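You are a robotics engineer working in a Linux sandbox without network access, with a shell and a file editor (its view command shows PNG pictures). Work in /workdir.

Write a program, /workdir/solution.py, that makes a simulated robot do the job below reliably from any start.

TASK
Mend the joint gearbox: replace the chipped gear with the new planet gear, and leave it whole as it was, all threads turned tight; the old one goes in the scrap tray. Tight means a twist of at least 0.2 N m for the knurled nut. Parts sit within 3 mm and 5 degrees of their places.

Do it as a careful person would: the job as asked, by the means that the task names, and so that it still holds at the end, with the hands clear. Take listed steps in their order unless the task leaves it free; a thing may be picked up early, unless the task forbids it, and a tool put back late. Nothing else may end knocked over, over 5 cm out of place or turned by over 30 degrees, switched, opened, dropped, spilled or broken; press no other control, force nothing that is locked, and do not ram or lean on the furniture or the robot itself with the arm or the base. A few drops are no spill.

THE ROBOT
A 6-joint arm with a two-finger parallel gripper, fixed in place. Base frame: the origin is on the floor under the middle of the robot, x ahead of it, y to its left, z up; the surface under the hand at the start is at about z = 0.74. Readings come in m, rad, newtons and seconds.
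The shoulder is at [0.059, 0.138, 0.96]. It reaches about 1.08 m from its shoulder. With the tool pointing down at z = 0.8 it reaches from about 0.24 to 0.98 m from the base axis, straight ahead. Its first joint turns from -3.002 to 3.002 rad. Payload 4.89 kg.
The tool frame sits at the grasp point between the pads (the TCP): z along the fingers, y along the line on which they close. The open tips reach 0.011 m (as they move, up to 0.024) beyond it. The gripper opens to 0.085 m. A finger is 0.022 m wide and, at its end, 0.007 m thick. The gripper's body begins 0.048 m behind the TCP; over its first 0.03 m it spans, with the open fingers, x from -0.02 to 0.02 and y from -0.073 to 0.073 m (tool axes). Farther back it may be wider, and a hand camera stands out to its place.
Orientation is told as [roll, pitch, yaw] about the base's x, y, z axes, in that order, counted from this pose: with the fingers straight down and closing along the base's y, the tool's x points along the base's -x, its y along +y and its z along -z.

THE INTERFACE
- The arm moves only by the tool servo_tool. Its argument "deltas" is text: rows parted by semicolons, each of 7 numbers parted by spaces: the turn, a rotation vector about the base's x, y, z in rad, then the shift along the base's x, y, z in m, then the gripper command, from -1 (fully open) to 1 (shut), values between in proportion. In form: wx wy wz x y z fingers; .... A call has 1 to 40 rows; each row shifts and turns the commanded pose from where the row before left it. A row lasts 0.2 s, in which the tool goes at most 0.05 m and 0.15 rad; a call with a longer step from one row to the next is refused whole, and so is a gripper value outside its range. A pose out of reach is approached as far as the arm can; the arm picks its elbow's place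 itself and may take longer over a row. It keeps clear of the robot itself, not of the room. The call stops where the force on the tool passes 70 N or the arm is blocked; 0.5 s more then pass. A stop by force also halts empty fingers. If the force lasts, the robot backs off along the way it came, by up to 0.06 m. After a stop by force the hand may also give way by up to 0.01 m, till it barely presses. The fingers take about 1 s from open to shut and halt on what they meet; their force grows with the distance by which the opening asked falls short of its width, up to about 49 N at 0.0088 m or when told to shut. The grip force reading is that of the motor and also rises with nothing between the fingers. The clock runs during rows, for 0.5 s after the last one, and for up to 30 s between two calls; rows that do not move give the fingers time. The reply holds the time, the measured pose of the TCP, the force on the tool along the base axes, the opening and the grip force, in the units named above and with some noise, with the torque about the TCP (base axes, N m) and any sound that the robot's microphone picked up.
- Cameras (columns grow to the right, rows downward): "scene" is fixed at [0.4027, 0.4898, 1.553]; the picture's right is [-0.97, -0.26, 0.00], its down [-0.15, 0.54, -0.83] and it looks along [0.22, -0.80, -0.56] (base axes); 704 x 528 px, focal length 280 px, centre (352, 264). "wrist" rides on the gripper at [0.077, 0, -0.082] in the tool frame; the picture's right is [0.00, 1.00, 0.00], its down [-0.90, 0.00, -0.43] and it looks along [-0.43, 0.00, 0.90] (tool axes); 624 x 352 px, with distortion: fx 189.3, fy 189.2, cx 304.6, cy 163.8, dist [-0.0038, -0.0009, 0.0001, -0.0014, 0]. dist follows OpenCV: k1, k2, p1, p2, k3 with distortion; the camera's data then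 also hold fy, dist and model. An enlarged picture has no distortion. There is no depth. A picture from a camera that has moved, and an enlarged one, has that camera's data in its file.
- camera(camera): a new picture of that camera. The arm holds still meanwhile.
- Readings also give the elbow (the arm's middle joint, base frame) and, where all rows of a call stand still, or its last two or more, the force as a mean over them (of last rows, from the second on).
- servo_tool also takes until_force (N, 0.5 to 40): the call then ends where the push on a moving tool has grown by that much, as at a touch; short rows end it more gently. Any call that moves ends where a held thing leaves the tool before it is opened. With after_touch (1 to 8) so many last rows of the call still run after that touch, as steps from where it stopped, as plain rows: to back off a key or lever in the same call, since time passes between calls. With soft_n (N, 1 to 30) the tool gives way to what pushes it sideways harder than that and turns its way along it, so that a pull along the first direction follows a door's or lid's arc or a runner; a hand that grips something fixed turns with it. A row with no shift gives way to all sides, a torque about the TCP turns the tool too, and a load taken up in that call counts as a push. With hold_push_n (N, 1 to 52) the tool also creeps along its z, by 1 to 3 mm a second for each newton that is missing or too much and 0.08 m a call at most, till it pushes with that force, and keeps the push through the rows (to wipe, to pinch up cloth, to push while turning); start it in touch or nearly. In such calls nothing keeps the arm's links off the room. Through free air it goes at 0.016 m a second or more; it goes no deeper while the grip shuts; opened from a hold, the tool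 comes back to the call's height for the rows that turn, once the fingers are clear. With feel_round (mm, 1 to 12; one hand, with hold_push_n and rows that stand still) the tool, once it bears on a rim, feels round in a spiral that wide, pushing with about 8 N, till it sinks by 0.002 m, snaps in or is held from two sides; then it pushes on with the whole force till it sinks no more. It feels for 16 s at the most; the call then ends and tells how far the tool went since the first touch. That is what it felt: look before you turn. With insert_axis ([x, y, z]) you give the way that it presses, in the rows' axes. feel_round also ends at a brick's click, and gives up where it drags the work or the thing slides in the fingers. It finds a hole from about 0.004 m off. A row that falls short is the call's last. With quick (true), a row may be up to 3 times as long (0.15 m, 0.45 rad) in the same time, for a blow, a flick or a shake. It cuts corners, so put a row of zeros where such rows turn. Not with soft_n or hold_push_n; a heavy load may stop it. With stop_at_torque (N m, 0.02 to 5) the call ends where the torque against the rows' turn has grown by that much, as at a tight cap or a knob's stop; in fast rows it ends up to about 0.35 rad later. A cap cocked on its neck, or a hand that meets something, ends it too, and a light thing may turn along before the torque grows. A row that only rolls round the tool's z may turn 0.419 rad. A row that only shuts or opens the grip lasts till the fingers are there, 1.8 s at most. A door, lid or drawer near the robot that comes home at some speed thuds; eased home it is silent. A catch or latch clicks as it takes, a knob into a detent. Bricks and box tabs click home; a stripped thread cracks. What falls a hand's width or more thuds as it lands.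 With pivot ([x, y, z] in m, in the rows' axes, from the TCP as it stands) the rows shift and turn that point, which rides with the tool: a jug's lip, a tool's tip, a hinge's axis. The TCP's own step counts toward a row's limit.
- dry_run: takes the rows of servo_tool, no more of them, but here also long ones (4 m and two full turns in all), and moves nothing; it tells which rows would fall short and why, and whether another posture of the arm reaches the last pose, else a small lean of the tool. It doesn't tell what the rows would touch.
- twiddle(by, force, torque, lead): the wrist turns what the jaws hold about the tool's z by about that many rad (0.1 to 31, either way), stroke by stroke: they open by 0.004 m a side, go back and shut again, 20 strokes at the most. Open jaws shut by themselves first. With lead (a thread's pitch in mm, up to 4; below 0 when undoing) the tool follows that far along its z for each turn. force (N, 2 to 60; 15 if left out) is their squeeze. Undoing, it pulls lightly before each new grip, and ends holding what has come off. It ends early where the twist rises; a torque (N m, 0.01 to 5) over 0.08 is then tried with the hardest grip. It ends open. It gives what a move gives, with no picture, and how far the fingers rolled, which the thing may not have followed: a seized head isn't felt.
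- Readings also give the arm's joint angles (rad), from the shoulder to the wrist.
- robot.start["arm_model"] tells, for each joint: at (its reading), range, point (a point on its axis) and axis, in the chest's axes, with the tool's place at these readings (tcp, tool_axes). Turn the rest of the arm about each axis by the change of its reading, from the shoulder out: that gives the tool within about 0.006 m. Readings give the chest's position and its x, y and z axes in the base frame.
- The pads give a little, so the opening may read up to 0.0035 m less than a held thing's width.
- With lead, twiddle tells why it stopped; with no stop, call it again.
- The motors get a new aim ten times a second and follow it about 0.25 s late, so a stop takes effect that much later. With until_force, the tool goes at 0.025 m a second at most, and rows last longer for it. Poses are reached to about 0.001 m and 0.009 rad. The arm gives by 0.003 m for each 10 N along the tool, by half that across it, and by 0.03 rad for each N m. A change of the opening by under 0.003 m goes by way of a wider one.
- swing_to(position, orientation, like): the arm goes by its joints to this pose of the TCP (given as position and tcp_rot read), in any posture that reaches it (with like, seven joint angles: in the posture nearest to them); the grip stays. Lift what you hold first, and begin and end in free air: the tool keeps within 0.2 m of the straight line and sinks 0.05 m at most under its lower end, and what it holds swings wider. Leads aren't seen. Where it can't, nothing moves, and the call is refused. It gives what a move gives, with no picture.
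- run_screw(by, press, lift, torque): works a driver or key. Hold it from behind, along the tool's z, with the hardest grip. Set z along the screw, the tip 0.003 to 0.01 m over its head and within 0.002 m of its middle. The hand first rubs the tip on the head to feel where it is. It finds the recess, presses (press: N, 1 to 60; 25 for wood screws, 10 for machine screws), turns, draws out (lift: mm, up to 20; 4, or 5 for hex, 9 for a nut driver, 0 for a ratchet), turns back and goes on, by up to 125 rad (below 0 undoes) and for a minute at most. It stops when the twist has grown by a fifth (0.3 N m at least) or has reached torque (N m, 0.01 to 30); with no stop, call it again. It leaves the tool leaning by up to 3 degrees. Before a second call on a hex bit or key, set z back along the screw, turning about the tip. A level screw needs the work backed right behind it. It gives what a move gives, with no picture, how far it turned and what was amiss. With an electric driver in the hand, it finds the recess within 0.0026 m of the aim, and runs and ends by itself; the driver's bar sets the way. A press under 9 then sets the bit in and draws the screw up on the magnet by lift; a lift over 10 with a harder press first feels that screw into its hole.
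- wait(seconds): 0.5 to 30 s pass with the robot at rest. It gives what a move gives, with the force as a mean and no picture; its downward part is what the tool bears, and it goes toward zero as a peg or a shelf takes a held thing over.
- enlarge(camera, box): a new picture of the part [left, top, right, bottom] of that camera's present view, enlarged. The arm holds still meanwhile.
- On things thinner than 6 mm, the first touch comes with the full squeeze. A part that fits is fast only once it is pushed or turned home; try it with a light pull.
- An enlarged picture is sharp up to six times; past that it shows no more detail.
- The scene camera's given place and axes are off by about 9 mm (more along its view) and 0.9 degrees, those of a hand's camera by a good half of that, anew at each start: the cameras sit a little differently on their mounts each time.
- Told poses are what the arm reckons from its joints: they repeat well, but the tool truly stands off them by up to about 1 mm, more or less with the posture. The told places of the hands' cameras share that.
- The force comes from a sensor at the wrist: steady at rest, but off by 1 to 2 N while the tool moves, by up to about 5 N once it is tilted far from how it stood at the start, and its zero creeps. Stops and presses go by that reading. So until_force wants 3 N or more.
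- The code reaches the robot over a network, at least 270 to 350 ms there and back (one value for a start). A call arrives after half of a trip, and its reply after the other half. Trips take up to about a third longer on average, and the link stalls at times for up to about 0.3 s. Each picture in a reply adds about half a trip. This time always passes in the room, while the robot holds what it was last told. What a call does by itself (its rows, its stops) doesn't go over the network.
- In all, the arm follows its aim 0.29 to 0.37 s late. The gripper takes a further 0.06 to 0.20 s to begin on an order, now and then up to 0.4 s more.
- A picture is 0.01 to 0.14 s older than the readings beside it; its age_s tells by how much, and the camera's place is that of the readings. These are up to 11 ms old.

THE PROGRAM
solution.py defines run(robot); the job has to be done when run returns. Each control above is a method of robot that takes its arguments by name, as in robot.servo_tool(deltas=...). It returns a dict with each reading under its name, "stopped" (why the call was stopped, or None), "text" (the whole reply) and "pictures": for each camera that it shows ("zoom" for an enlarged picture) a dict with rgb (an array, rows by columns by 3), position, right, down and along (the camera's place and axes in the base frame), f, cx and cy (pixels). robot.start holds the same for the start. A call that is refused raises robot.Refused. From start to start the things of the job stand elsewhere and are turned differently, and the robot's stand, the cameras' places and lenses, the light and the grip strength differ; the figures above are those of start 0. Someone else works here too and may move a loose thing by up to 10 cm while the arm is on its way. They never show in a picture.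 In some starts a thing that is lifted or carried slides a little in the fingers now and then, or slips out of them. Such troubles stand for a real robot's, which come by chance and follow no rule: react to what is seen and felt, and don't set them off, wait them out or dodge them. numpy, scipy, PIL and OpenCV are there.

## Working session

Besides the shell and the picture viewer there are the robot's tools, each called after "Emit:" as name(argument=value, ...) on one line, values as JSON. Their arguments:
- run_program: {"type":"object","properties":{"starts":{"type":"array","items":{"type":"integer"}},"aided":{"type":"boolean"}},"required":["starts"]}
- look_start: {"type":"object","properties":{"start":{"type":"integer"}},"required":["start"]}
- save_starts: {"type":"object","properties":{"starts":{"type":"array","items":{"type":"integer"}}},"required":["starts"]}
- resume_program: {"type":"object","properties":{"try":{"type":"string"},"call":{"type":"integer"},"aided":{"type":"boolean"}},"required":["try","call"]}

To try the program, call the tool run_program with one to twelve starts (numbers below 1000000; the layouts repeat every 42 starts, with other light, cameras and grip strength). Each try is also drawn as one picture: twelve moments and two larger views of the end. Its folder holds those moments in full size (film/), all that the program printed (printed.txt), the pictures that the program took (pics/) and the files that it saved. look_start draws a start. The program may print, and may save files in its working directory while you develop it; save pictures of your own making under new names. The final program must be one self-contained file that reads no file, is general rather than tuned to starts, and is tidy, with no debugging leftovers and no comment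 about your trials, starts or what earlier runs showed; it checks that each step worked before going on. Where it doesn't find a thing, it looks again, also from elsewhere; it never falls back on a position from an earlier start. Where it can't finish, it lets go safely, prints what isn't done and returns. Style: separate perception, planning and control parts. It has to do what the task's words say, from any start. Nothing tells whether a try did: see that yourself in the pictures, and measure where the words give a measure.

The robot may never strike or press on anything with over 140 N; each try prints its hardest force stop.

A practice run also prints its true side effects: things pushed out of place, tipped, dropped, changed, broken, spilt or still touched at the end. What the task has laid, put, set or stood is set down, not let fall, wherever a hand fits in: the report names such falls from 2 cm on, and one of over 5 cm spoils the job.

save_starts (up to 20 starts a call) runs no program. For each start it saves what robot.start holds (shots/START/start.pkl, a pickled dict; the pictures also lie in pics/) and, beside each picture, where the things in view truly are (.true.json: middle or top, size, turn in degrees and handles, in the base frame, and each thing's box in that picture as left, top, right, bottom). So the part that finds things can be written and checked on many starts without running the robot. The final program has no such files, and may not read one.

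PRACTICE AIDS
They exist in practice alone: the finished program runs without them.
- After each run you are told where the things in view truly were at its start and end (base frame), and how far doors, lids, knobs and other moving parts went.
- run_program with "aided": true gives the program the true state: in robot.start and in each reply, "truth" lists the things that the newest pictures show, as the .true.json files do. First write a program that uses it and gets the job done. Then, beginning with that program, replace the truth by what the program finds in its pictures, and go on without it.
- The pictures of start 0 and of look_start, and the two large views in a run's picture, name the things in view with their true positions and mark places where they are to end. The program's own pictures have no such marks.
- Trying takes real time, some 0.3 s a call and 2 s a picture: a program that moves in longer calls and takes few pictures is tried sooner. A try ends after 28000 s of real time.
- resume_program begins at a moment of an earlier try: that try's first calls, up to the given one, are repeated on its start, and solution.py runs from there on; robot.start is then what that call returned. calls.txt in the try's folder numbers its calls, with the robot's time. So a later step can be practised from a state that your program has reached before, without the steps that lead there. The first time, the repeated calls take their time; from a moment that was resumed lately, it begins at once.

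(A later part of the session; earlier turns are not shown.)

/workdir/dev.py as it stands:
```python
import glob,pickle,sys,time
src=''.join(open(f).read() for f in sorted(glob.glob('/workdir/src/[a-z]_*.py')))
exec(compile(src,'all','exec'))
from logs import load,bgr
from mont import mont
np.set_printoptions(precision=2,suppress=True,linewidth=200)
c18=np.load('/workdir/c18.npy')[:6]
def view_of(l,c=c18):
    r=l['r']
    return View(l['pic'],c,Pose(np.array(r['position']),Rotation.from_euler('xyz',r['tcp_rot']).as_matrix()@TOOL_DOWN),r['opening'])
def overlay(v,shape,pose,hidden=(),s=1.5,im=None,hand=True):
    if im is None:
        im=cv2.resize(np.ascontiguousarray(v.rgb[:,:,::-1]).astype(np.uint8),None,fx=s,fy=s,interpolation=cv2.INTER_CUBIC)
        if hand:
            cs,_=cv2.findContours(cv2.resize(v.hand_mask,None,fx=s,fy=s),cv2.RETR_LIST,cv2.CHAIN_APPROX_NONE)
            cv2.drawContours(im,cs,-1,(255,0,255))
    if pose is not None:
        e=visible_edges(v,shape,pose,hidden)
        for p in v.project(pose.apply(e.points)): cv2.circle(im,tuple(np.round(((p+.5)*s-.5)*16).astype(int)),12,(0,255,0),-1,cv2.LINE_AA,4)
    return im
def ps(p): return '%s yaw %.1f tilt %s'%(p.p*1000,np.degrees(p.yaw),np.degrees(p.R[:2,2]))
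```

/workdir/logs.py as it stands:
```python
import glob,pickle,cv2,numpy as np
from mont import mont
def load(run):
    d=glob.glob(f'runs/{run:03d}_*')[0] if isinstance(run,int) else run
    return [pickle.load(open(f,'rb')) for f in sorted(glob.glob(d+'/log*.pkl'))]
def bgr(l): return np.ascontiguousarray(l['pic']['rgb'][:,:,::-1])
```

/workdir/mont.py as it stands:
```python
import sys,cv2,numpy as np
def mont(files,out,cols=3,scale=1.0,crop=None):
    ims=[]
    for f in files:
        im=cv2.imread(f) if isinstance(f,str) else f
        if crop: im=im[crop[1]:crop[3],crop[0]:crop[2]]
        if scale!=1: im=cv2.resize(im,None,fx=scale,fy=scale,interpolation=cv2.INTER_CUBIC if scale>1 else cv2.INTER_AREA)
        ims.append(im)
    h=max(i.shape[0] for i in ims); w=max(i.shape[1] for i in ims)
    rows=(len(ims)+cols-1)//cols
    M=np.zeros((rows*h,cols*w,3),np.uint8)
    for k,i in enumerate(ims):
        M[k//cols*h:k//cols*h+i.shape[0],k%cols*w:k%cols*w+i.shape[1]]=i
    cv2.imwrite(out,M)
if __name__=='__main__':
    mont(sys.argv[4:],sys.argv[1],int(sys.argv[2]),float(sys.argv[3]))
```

```bash
cd /workdir && grep -B7 -A14 "Trying again" runs/011_start4/printed.txt | cut -c1-230; echo ======; grep -B3 -A14 "knurled nut.*S0.00" runs/011_start18/printed.txt | cut -c1-200;  echo =====; for s in 0 3 7; do grep -B8 -A6 "feel_for_hole" runs/011_start$s/printed.txt | cut -c1-220; echo; done
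```

```text
#119 t320 open_to<examine<locate [ 549.3  276.1 1070.2] [0.1 0.  0.5] F [0.4 0.1 0. ] Tz 0.01 o59.8/0 
#120 t322 travel<examine<locate [688.9 275.6 899. ] [0.1 0.1 0.5] F [ 0.   0.3 -0.2] Tz 0.01 o59.8/0 
   L21 fit_standing bearing cover [689.1 275.9 832.9] y0.0 t[0. 0.] S0.80 d [-0.3 -0.2  0.4] TRUE [707. 278.] z0.832 y-90.0 t0
#122 t324 travel<reach_round<pick_up [688.7 275.5 890.2] [0.1 0.1 0. ] F [-0.2  0.2  0.3] Tz 0.03 o59.8/0 
#123 t327 feel_to<reach_round<pick_up [689.4 275.9 864.9] [0.1 0.  0. ] F [-0.3 -0.7 -0.1] Tz 0.02 o59.8/0 
#124 t329 take_hold<take_hold<pick_up [689.4 275.9 865.2] [0.1 0.  0. ] F [-0.7 -0.6  0.4] Tz 0.04 o47.9/45 
#125 t332 rise<pick_up<persist [688.9 276.2 894.1] [0.1 0.  0. ] F [-0.2 -0.2 -3.6] Tz 0.0 o28.0/47 
The bearing cover: it slipped out of the fingers. Trying again.
#126 t333 rise<free_hand<persist [689.2 276.3 925.3] [0.1 0.  0. ] F [ 0.   0.3 -3.1] Tz 0.0 o28.0/47 
#127 t334 open_to<examine<locate [689.2 276.3 925.1] [0.1 0.  0. ] F [ 0.2  0.5 -0.1] Tz -0.01 o59.8/0 
#128 t336 travel<examine<locate [689.3 275.3 901.3] [0.1 0.  0. ] F [ 0.6 -0.4  0.9] Tz 0.02 o59.8/0 
   L22 fit_standing bearing cover [689.1 275.8 832.8] y0.0 t[0. 0.] S0.77 d [-0.1 -0.1 -0.1] TRUE [707. 277.] z0.832 y-90.0 t0
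#130 t338 travel<reach_round<pick_up [689.2 276.1 890.7] [0.1 0.  0. ] F [-0.2 -0.2 -0.3] Tz 0.0 o59.8/0 
#131 t340 feel_to<reach_round<pick_up [688.9 275.5 865.4] [0.1 0.  0. ] F [0.2 0.4 0.3] Tz 0.0 o59.8/0 
#132 t343 take_hold<take_hold<pick_up [688.9 275.5 865.6] [0.1 0.  0. ] F [-1.  -0.6  2.1] Tz 0.07 o47.9/45 
#133 t345 rise<pick_up<persist [688.7 275.8 895.9] [0.1 0.  0. ] F [ 0.3  0.2 -1.6] Tz -0.02 o47.9/45 
#134 t346 rise<travel<set_down [688.7 275.8 909.9] [0.1 0.  0. ] F [-0.3 -0.3 -1.6] Tz -0.01 o47.9/45 
#135 t348 travel<set_down<persist [480.9 359.8 909.5] [0. 0. 0.] F [-0.1 -0.6 -2.1] Tz 0.01 o47.9/45 
#136 t350 travel<set_down<persist [481.5 360.4 788.1] [-0.1  0.1  0. ] F [-0.6  0.1 -1. ] Tz 0.02 o47.9/46 
#137 t352 feel_to<set_down<persist [481.9 360.4 773.8] [0.1 0.1 0. ] F [-0.4 -0.1  0.5] Tz -0.02 o47.9/45 stopped in row 8: the force on the tool changed by as much as was asked; the commanded pose now lies on the ro
#138 t354 open_to<let_go<set_down [481.9 359.4 773.8] [0.1 0.1 0. ] F [-0.4  0.1  0. ] Tz 0.01 o60.5/0 
#139 t355 rise<travel<overview [482.  359.4 816. ] [0.1 0.  0. ] F [-0.2  0.1  0. ] Tz 0.0 o60.5/0 
======
   L42 fit_standing knurled nut [718.5 277.4 841.3] y-7.3 t[0. 0.] S0.94 d [-0.2 -0.1  0. ] TRUE [719. 278.] z0.84 y-178.0 t0
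#278 t641 travel<examine<locate [556.1 424.8 892.5] [-0.3 -0.2  0.4] F [-0.4  0.6  0.1] Tz 0.01 o37.6/0 
#279 t642 travel<examine<locate [556.2 424.5 803. ] [-0.2  0.   0.4] F [-0.3  0.5  0.2] Tz 0.0 o37.6/0 
   L43 fit_standing knurled nut [563.2 433.  741.2] y179.8 t[0. 0.] S0.00 d [ 6.7  8.4 -0. ] TRUE [595. 492.] z0.74 y-153.0 t0
#281 t645 open_to<locate<reach_round [556.2 424.5 803. ] [-0.2 -0.1 -0.1] F [-0.2 -0.1 -0.1] Tz 0.01 o85.2/0 
#282 t646 rise<travel<overview [556.1 424.4 816. ] [-0.2 -0.1 -0.1] F [-1.1  0.3 -0.2] Tz -0.01 o85.2/0 
#283 t649 travel<overview<locate [ 499.7  277.4 1070.8] [ 0.  -0.1 -0.1] F [-1.7  0.4  0.2] Tz 0.01 o85.2/0 
#285 t652 open_to<examine<locate [ 499.9  277.6 1071.4] [ 0.  -0.2 -0.1] F [-0.5  0.2 -0.3] Tz 0.01 o37.6/0 
#286 t654 travel<examine<locate [597.9 496.3 816.6] [-0.1 -0.1 -0.1] F [-0.8  0.6 -0.3] Tz 0.02 o37.6/0 
#287 t656 travel<examine<locate [597.9 496.4 803.2] [ 0.  -0.2 -0.1] F [-0.9  0.6  0.5] Tz 0.01 o37.6/0 
   L45 fit_standing knurled nut [596.5 495.  741.4] y177.8 t[0. 0.] S0.98 d [-1.8 -0.9  0.3] TRUE [597. 495.] z0.74 y-153.0 t0
#289 t657 travel<reach_round<pick_up [596.4 494.9 793.8] [ 0.  -0.2 -0.1] F [ 0.3  0.6 -0.1] Tz 0.01 o37.6/0 
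#290 t660 feel_to<reach_round<pick_up [596.7 494.8 768.2] [ 0.  -0.2 -0.1] F [-0.6  0.2 -0.1] Tz 0.0 o37.6/0 
#291 t662 take_hold<take_hold<pick_up [596.7 494.8 768.4] [ 0.  -0.2 -0.1] F [-0.4  0.5  0.1] Tz 0.01 o26.0/38 
#292 t664 rise<pick_up<persist [596.8 494.8 780.3] [ 0.  -0.2 -0.1] F [-0.6  0.8 -0.9] Tz 0.0 o26.0/38 
#293 t665 rise<travel<put_in_seat [596.1 494.6 892. ] [ 0.  -0.2 -0.1] F [-0.5  0.5  0. ] Tz 0.0 o26.0/38 
#294 t667 travel<put_in_seat<persist [600.  345.2 891.9] [ 0.1 -0.2 -0.1] F [-0.9 -0.2 -0.3] Tz -0.02 o26.0/39 
   L46 fit_held knurled nut [599.9 345.6 864.7] y176.9 t[ 0.1 -0. ] S0.98 d [ 0.1  0.3 -0.2] TRUE [600. 346.] z0.864 y-153.0 t0
=====
#212 t489 take_hold<take_hold<pick_up [579.1   6.2 771.8] [-0.1 -0.1  0.1] F [ 0.  -0.3  0.6] Tz -0.02 o47.9/47 
#213 t490 rise<pick_up<persist [578.6   6.2 784.3] [-0.1 -0.1  0.1] F [ 0.4 -0.3 -2.9] Tz -0.03 o47.9/47 
#214 t492 rise<travel<put_in_seat [578.8   6.8 909.1] [-0.1 -0.1  0.1] F [-0.1 -0.2 -2.5] Tz -0.02 o47.9/48 
#215 t495 travel<put_in_seat<persist [790.5  78.5 908.9] [-0.1 -0.1  0.1] F [-0.3 -0.7 -2.2] Tz 0.0 o47.9/47 
   L36 fit_held bearing cover [789.9  78.8 877.3] y0.2 t[ 0.1 -0.1] S0.81 d [-0.2  0.3 -0.5] TRUE [807.  78.] z0.877 y-90.0 t0
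#217 t496 put_in_seat<persist<<module> [790.3  78.3 908.9] [-0.1 -0.1  0.1] F [-0.2 -0.5 -2.1] Tz -0.02 o47.9/47 
#218 t499 feel_to<press_home<put_in_seat [790.4  78.4 895.8] [-0.2 -0.3  0. ] F [0.3 0.2 0.2] Tz 0.0 o47.9/48 stopped in row 8: the force on the tool changed by as much as was asked; the commanded pose now lies on the ro
   L37 fit_held bearing cover [790.2  78.7 864.7] y0.2 t[-0.2 -0. ] S0.76 d [0.2 0.  0.6] TRUE [807.  78.] z0.863 y-90.0 t0
#220 t504 feel_for_hole<press_home<put_in_seat [790.2  78.2 863.8] [-0.1  0.4  0. ] F [ 0.3 -0.3  1.4] Tz 0.04 o47.9/47 the tool went since the first touch: [-0.0001, -0.0003, -0.032]|stopped in row 10: it sank and bears
#221 t506 feel_to<press_home<put_in_seat [790.3  78.2 863.8] [-0.1  0.3  0.1] F [-0.9 -0.3  6.1] Tz 0.11 o47.9/47 
#222 t508 open_to<let_go<put_in_seat [790.3  78.2 863.8] [-0.1  0.4  0. ] F [-0.4  0.   0.4] Tz -0.01 o60.5/0 
#223 t509 rise<travel<examine [790.5  78.1 886.1] [-0.1  0.4  0. ] F [ 0.1 -0.4 -0.4] Tz -0.01 o60.5/0 
#224 t510 travel<examine<put_in_seat [790.1  78.1 900.8] [ 0.  -0.1  0. ] F [-0.2 -0.6 -0.6] Tz -0.01 o60.5/0 
   L38 fit_standing bearing cover [789.8  78.7 833.2] y0.2 t[0. 0.] S0.80 d [-0.1  0.6 -0.1] TRUE [807.  78.] z0.832 y-90.0 t0
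#226 t513 open_to<examine<locate [790.2  78.1 900.8] [0. 0. 0.] F [ 0.1 -0.4 -0.9] Tz -0.02 o37.1/0 

#227 t499 take_hold<take_hold<pick_up [424.9 283.6 771.1] [-0.1  0.  -0.2] F [-1.9 -0.5  4.3] Tz -0.12 o48.1/48 
#228 t501 rise<pick_up<persist [424.6 283.6 783.2] [-0.1  0.  -0.3] F [ 0.2 -0.2 -2.1] Tz 0.0 o48.1/48 
#229 t503 rise<travel<put_in_seat [424.4 283.5 908.6] [-0.2  0.  -0.3] F [ 0.1 -0.4 -1.5] Tz 0.0 o48.1/48 
#230 t505 travel<put_in_seat<persist [640.7 226.2 908.2] [-0.1  0.1 -0.3] F [-0.1 -0.3 -1.6] Tz 0.0 o48.1/48 
   L44 fit_held bearing cover [640.  226.5 876.8] y0.0 t[-0.3  0. ] S0.84 d [-0.3  0.3  0.4] TRUE [657. 227.] z0.877 y-90.0 t0
#232 t507 put_in_seat<persist<<module> [641.3 227.3 908.8] [-0.2  0.  -0.3] F [-0.1 -0.1 -1.7] Tz 0.0 o48.1/48 
#233 t509 feel_to<press_home<put_in_seat [641.7 227.3 894.3] [ 0.  -0.1 -0.3] F [ 1.1 -0.2 -1.5] Tz 0.0 o48.1/49 stopped in row 8: the force on the tool changed by as much as was asked; the commanded pose now lies on the
   L45 fit_held bearing cover [639.1 227.4 864.1] y-0.0 t[ 6.  -0.2] S0.72 d [-2.  -0.2  1.2] TRUE [658. 227.] z0.851 y-90.0 t8
#235 t515 feel_for_hole<press_home<put_in_seat [640.9 227.  862.8] [-0.1  0.7 -0.3] F [-1.  -0.6  2.1] Tz -0.06 o48.1/48 the tool went since the first touch: [0.0002, -0.0001, -0.0086]|stopped in row 10: it sank and bear
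#236 t516 feel_to<press_home<put_in_seat [640.8 227.  862.8] [-0.1  0.6 -0.3] F [-0.3 -0.7  0.3] Tz 0.04 o48.1/48 stopped in row 2: the force on the tool changed by as much as was asked; the commanded pose now lies on th
#237 t518 open_to<let_go<put_in_seat [640.9 227.1 862.8] [-0.1  0.6 -0.3] F [ 0.1 -0.2  0.2] Tz 0.02 o60.5/0 
#238 t519 rise<travel<examine [640.8 227.1 884.9] [-0.1  0.6 -0.3] F [-0.1 -0.4 -0.2] Tz -0.01 o60.5/0 
#239 t520 travel<examine<put_in_seat [640.8 227.2 899. ] [0.2 0.2 0.2] F [-0.1 -0.4 -0.2] Tz 0.0 o60.5/0 
   L46 fit_standing bearing cover [640.5 227.3 831.9] y0.1 t[0. 0.] S0.82 d [ 0.6 -0.1 -0. ] TRUE [658. 227.] z0.832 y-90.0 t0
#241 t523 open_to<examine<locate [640.7 227.3 899. ] [-0.3 -0.1  0.2] F [ 0.1 -0.2 -0.1] Tz 0.01 o37.3/0 

#284 t611 take_hold<take_hold<pick_up [557.1 374.4 767.6] [0.  0.  0.5] F [ 0.1 -0.6  0.7] Tz 0.03 o25.6/40 
#285 t612 rise<pick_up<persist [557.2 374.5 778.9] [0.  0.1 0.5] F [-0.2 -1.  -0.2] Tz 0.01 o25.6/41 
#286 t614 rise<travel<put_in_seat [556.6 374.1 891.4] [0.  0.1 0.5] F [ 0.3 -0.6  0.6] Tz 0.0 o25.6/40 
#287 t615 travel<put_in_seat<persist [601.4 295.6 891.4] [0. 0. 0.] F [ 0.7 -0.4  0. ] Tz -0.02 o25.6/40 
   L44 fit_held knurled nut [600.6 295.5 864.1] y167.6 t[-0.4  0. ] S0.98 d [-0.4 -0.1  0.1] TRUE [601. 296.] z0.864 y-142.0 t0
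#289 t617 put_in_seat<persist<fit_nut [602.  296.2 891.3] [0.  0.1 0. ] F [ 0.9 -0.3  0.2] Tz 0.0 o25.6/40 
#290 t619 feel_to<press_home<put_in_seat [601.6 296.3 877.7] [0. 0. 0.] F [-2.1 -1.5  0.4] Tz -0.01 o25.6/40 stopped in row 8: the force on the tool changed by as much as was asked; the commanded pose now lies on the ro
   L45 fit_held knurled nut [600.9 296.  851.1] y169.1 t[-0.4  0. ] S0.99 d [ 0.2 -0.2  0.7] TRUE [601. 296.] z0.851 y-141.0 t0
#292 t626 feel_for_hole<press_home<put_in_seat [601.  295.8 873.1] [ 0.2 -0.1 -0.5] F [ 1.5 -0.6  1.5] Tz 0.03 o25.6/40 the tool went since the first touch: [-0.0001, -0.0001, -0.0001]|stopped in row 10: it sank and bear
#293 t627 feel_to<press_home<put_in_seat [601.  295.8 873.1] [ 0.2 -0.1 -0.5] F [-0.9 -1.7  9.7] Tz -0.01 o25.6/40 
#294 t629 open_to<let_go<put_in_seat [601.  295.8 873.1] [ 0.2 -0.1 -0.5] F [ 0.4 -0.6  0.7] Tz 0.0 o38.0/0 
#295 t630 rise<travel<examine [601.  295.7 897.2] [ 0.2 -0.2 -0.5] F [ 0.2 -1.3  0.3] Tz 0.01 o38.0/0 
#296 t631 travel<examine<put_in_seat [600.7 295.6 908.1] [ 0.2 -0.2  0. ] F [ 0.4 -0.1 -0.1] Tz 0.01 o38.0/0 
   L46 fit_standing knurled nut [600.5 295.7 846.1] y-10.6 t[0. 0.] S0.95 d [-0.2  0.2  0.1] TRUE [600. 296.] z0.846 y-141.0 t0
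#298 t632 travel<examine<locate [600.7 295.6 908. ] [ 0.2 -0.1  0. ] F [ 0.7 -0.3 -0.2] Tz 0.01 o38.0/0 
```

```bash
cd /workdir && for s in 0 3 4 5 6 7 8 9 11 18; do echo == $s; grep -E "fit_held" runs/011_start$s/printed.txt | sed -E 's/.*fit_held ([a-z ]+) \[.*(t\[[^]]*\]) S.* d (\[[^]]*\]).*/\1 \2 \3/' | tr '\n' ';'; echo; done; cat runs/011_start4/calls.txt | head -5; ls runs/011_start4 | grep -v log
```

```text
== 0
planet gear t[-0.1 -0.1] [0.2 0.3 0.7];ring gear t[-0. -0.] [-0.4  0.4 -2.3];bearing cover t[ 0.1 -0.1] [-0.2  0.3 -0.5];bearing cover t[-0.2 -0. ] [0.2 0.  0.6];knurled nut t[ 0.1 -0.1] [-0.   0.5 -0.2];knurled nut t[ 0.2 -0.1] [-0.2  0.5 -0.4];knurled nut t[-0. -0.] [-0.   0.2  0.1];
== 3
planet gear t[-0.6 -0.1] [-0.4 -0.3  1.1];ring gear t[-0.6  0. ] [-0.1 -0.2 -0.6];bearing cover t[-0.3  0. ] [-0.3  0.3  0.4];bearing cover t[ 6.  -0.2] [-2.  -0.2  1.2];knurled nut t[-0.4  0.1] [-0.1 -0.2 -0.4];knurled nut t[-0.3 -0. ] [-0.2 -0.2 -0.4];knurled nut t[-0.4  0.1] [-0.5 -0.  -0.2];
== 4
planet gear t[-0.3 -0. ] [-0.1 -0.5  1.1];ring gear t[-0.2  0.1] [-0.5 -0.2 -0.9];bearing cover t[-0.2 -0.1] [-0.7 -0.1  0. ];knurled nut t[0.3 0.1] [ 0.1 -0.   1.3];knurled nut t[-0.2  0.1] [-0.  -0.3 -0.3];knurled nut t[0.  0.2] [-0.5 -0.3 -0.2];
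== 5
planet gear t[-0.1 -0. ] [-0.3  0.2  0.2];ring gear t[0.3 0.3] [-0.2  0.4 -0.6];bearing cover t[0.2 0. ] [0.  0.4 0. ];knurled nut t[0.2 0. ] [-0.1  0.1 -0.4];knurled nut t[0.1 0. ] [-0.4  0.2 -0. ];knurled nut t[-0.2  0.1] [-0.2  0.4  0.2];
== 6
planet gear t[ 0. -0.] [-0.2 -0.1  0.3];ring gear t[-0.1  0. ] [-0.2  0.2 -0.5];bearing cover t[0.1 0. ] [ 0.2 -0.3  0.8];knurled nut t[ 0.1 -0.3] [-0.3 -0.1  0.3];knurled nut t[0.1 0. ] [-0.1 -0.1 -0.4];knurled nut t[0.2 0.2] [-0.7 -0.2 -0.3];
== 7
planet gear t[-0.3 -0.3] [-0.5 -0.5  0.5];ring gear t[-0.7 -0.3] [-0.   0.4 -0.4];bearing cover t[-0.6 -0.1] [-1.  -0.4 -0.9];knurled nut t[-0.6 -0.3] [-0.2  0.  -0. ];knurled nut t[-0.4  0. ] [-0.4 -0.1  0.1];knurled nut t[-0.4  0. ] [ 0.2 -0.2  0.7];knurled nut t[-0.7  0.1] [-0.6 -0.1 -0.2];
== 8
planet gear t[-0.3 -0.2] [-0.   0.2  1. ];ring gear t[0.4 0.1] [-0.6  0.2 -1.2];bearing cover t[ 0.3 -0.1] [ 0.   0.6 -0.6];knurled nut t[0.4 0. ] [ 0.2  0.6 -0.3];knurled nut t[0.1 0.1] [-0.1  0.5 -0.5];knurled nut t[0.3 0.1] [-0.   0.5 -0.1];
== 9
planet gear t[-0.2 -0.1] [-0.2  0.2  1. ];ring gear t[-0.1 -0.1] [-0.3 -0.3  0.2];bearing cover t[0.3 0. ] [-0.3  0.1 -0.2];knurled nut t[ 0.1 -0.1] [0.7 0.4 0.2];knurled nut t[0.1 0. ] [ 0.  -0.2  0.3];knurled nut t[ 0.3 -0.1] [ 0.1 -0.1 -0.2];
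== 11

== 18
planet gear t[0.  0.1] [-0.4 -0.1  0.4];ring gear t[ 0. -0.] [-0.1  0.2 -0.2];bearing cover t[0. 0.] [ 0.2  0.1 -3. ];knurled nut t[ 0.4 -0. ] [-0.5 -0.3 -0.4];knurled nut t[ 0.1 -0. ] [ 0.1  0.3 -0.2];knurled nut t[ 0.2 -0. ] [-0.3 -0.8 -0.2];
1 3.9 s servo_tool
2 4.2 s enlarge
3 4.7 s enlarge
4 6.5 s servo_tool
5 6.9 s enlarge
calls.txt
film
film.png
pics
printed.txt
solution.py
```

```bash
cd /workdir && grep -n -i -B3 -A3 "left the tool" runs/00[3-8]*/printed.txt | cut -c1-260 | head -60; for s in 0 3 4 5 6 7 8 9 11 18; do echo == $s; python3 - <<E
from logs import load
import numpy as np
L=load('runs/011_start$s')
prev={}
for l in L:
    for t in l['truth'] or []:
        k=t['name']
        if k=='scrap': p=np.array(t['top'])
        elif k=='planet gear' and t['centre'][2]<0.76: p=np.array(t['centre'])
        else: continue
        if k in prev and np.linalg.norm(p-prev[k])>0.004: print(k,'moved',prev[k],p,l['tag'],l['r']['time'])
        prev[k]=p
E
done
```

```text
runs/006_start18/printed.txt-60-    chipped gear [0.604, 0.276, 0.809] -75.0 0 [0.798, 0.821]
runs/006_start18/printed.txt-61-    scrap [0.635, -0.028, 0.744] -90.0 None None
runs/006_start18/printed.txt-62-    scrap tray [0.635, -0.028, 0.755] -90.0 0 [0.74, 0.77]
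runs/006_start18/printed.txt:63:t 429.7 p [0.4593, 0.326, 0.9308] e [-0.7 -1.   0. ] rot [0.007, -0.004, 0.001] F [-0.1, 0.7, -1.0] T [-0.07, -0.02, 0.02] o 0.0 31.5 stopped in row 1: the held thing left the tool; the commanded pose is now the measured one
runs/006_start18/printed.txt-64-t 438.8 p [0.4592, 0.3264, 0.889] e [-0.8    -0.6    -1.8465] rot [0.005, -0.002, 0.002] F [0.1, -0.1, -0.2] T [0.03, 0.01, 0.01] o 0.0 31.9 
runs/006_start18/printed.txt-65-t 447.7 p [0.4594, 0.3258, 0.8491] e [-0.6   -1.2   -1.793] rot [0.005, -0.002, 0.002] F [0.2, 0.9, -0.1] T [-0.1, -0.01, 0.01] o 0.0 31.4 
runs/006_start18/printed.txt-66-t 456.7 p [0.4596, 0.326, 0.81] e [-0.4    -1.     -0.9395] rot [0.005, -0.002, 0.002] F [0.1, 0.1, -0.4] T [0.01, 0.02, 0.01] o 0.0 32.0 
--
runs/008_start18/printed.txt-63-t 479.6 p [0.4903, 0.5464, 0.7736] e [ 0.3  0.2 -0.9] rot [-0.005, -0.001, -0.052] F [-0.3, -0.1, 0.2] T [0.06, -0.05, 0.0] o 0.0624 0.1 
runs/008_start18/printed.txt-64-t 480.8 p [0.4901, 0.5462, 0.774] e [ 0.4  0.2 -0.5] rot [-0.004, -0.001, -0.052] F [-0.3, 0.1, -0.2] T [0.02, -0.04, -0.01] o 0.0624 0.0 
runs/008_start18/printed.txt-65-t 483.2 p [0.4901, 0.5462, 0.774] e [ 0.4  0.2 -0.5] rot [-0.003, -0.002, -0.05] F [-0.5, -0.2, 0.0] T [0.11, 0.06, 0.06] o 0.048 37.9 mean force: [-0.29, 0.11, 0.25]
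runs/008_start18/printed.txt:66:t 485.4 p [0.4899, 0.5459, 0.9197] e [-0.1 -0.3  0. ] rot [-0.002, 0.004, -0.052] F [0.1, 0.1, -0.8] T [0.0, 0.02, 0.0] o 0.0 28.2 stopped in row 4: the held thing left the tool; the commande
runs/008_start18/printed.txt-67-t 488.0 p [0.64, 0.2767, 0.9197] e [-0.  -0.6 -0.3] rot [0.005, 0.007, -0.002] F [-1.1, -0.1, 0.2] T [0.02, -0.17, 0.0] o 0.0 28.7 
runs/008_start18/printed.txt-68-t 489.1 p [0.6414, 0.2765, 0.9094] e [ 1.4 -0.8  6.4] rot [0.002, -0.002, -0.002] F [1.0, -1.0, 14.0] T [-0.01, -0.06, 0.0] o 0.0 28.7 
runs/008_start18/printed.txt-69-t 490.4 p [0.6403, 0.2774, 0.9096] e [ 1.7 -0.7  6.6] rot [0.0, -0.004, -0.002] F [1.4, -1.4, 14.5] T [-0.03, -0.01, 0.03] o 0.0 28.9 
== 0
== 3
== 4
== 5
== 6
== 7
== 8
== 9
== 11
== 18
```

```bash
cd /workdir && python3 - <<'E'
import json,glob,numpy as np
for s in range(20):
    T=[]
    for f in glob.glob(f'shots/{s}/**/*.true.json',recursive=True): T+=json.load(open(f))['things']
    C=np.array([t for t in T if t['name']=='ring gear'][0]['centre'][:2])
    g=[t for t in T if t['name']=='planet gear' and t['centre'][2]<0.77]
    tr=[t for t in T if t['name']=='scrap']
    lf=[t for t in T if t['name']=='leaflet']
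    G=(np.array(g[0]['centre'][:2])-C) if g else None
    print(s,C,'gear',g and (G.round(3),np.hypot(*G).round(3)),'tray',tr and (np.array(tr[0]['top'][:2])-C).round(3),'leaf',lf and ((np.array(lf[0]['centre'][:2])-C).round(3),lf[0]['size'],lf[0]['yaw'],lf[0]['tilt']), set(t['name'] for t in T)-{'ring gear','planet gear','scrap','scrap tray','leaflet','knurled nut','sun gear','chipped gear','bearing cover'})
E
cat > t3.py <<'E'
from dev import *
ims=[]
for run in sorted(glob.glob('runs/011_*')):
    L=[l for l in load(run) if l['tag'].startswith('overview')]
    if L: ims.append(bgr(L[-1]))
mont(ims,'v/a.png',3)
E
python3 t3.py
```

```text
0 [0.79  0.077] gear (array([-0.067,  0.116]), np.float64(0.134)) tray [-0.005 -0.305] leaf [] set()
1 [0.74  0.178] gear (array([-0.102, -0.042]), np.float64(0.11)) tray [ 0.023 -0.185] leaf [] set()
2 [0.79  0.077] gear [] tray [-0.049 -0.236] leaf [] set()
3 [0.64  0.228] gear (array([-0.091, -0.11 ]), np.float64(0.143)) tray [ 0.041 -0.209] leaf [] set()
4 [0.69  0.278] gear (array([0.044, 0.137]), np.float64(0.144)) tray [-0.053 -0.241] leaf [] set()
5 [0.64  0.278] gear (array([0.052, 0.18 ]), np.float64(0.187)) tray [-0.046 -0.174] leaf [] set()
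6 [0.79  0.078] gear (array([-0.112,  0.062]), np.float64(0.128)) tray [-0.005 -0.306] leaf [] set()
7 [0.64  0.228] gear (array([-0.101, -0.148]), np.float64(0.179)) tray [-0.005 -0.306] leaf [] set()
8 [0.79  0.128] gear (array([-0.146, -0.158]), np.float64(0.215)) tray [-0.005 -0.306] leaf [] set()
9 [0.69  0.128] gear (array([-0.109, -0.285]), np.float64(0.305)) tray [ 0.079 -0.154] leaf [] set()
10 [0.79  0.227] gear (array([-0.107, -0.057]), np.float64(0.121)) tray [-0.005 -0.305] leaf [] set()
11 [0.74  0.228] gear (array([-0.067, -0.09 ]), np.float64(0.112)) tray [-0.055 -0.216] leaf [] set()
12 [0.69  0.228] gear (array([-0.11 , -0.004]), np.float64(0.11)) tray [-0.078 -0.148] leaf [] set()
13 [0.74  0.128] gear (array([ 0.046, -0.176]), np.float64(0.182)) tray [-0.005 -0.306] leaf [] set()
14 [0.74  0.127] gear (array([-0.111,  0.045]), np.float64(0.12)) tray [-0.005 -0.305] leaf [] set()
15 [0.74  0.178] gear (array([-0.016, -0.125]), np.float64(0.126)) tray [-0.005 -0.305] leaf [] set()
16 [0.79  0.228] gear (array([-0.207,  0.051]), np.float64(0.213)) tray [-0.152 -0.1  ] leaf [] set()
17 [0.69  0.077] gear (array([-0.118, -0.025]), np.float64(0.121)) tray [-0.084 -0.172] leaf [] set()
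18 [0.64  0.277] gear (array([-0.236, -0.097]), np.float64(0.255)) tray [-0.005 -0.305] leaf [] set()
19 [0.79  0.178] gear (array([-0.016, -0.158]), np.float64(0.159)) tray [-0.005 -0.305] leaf [] set()
```

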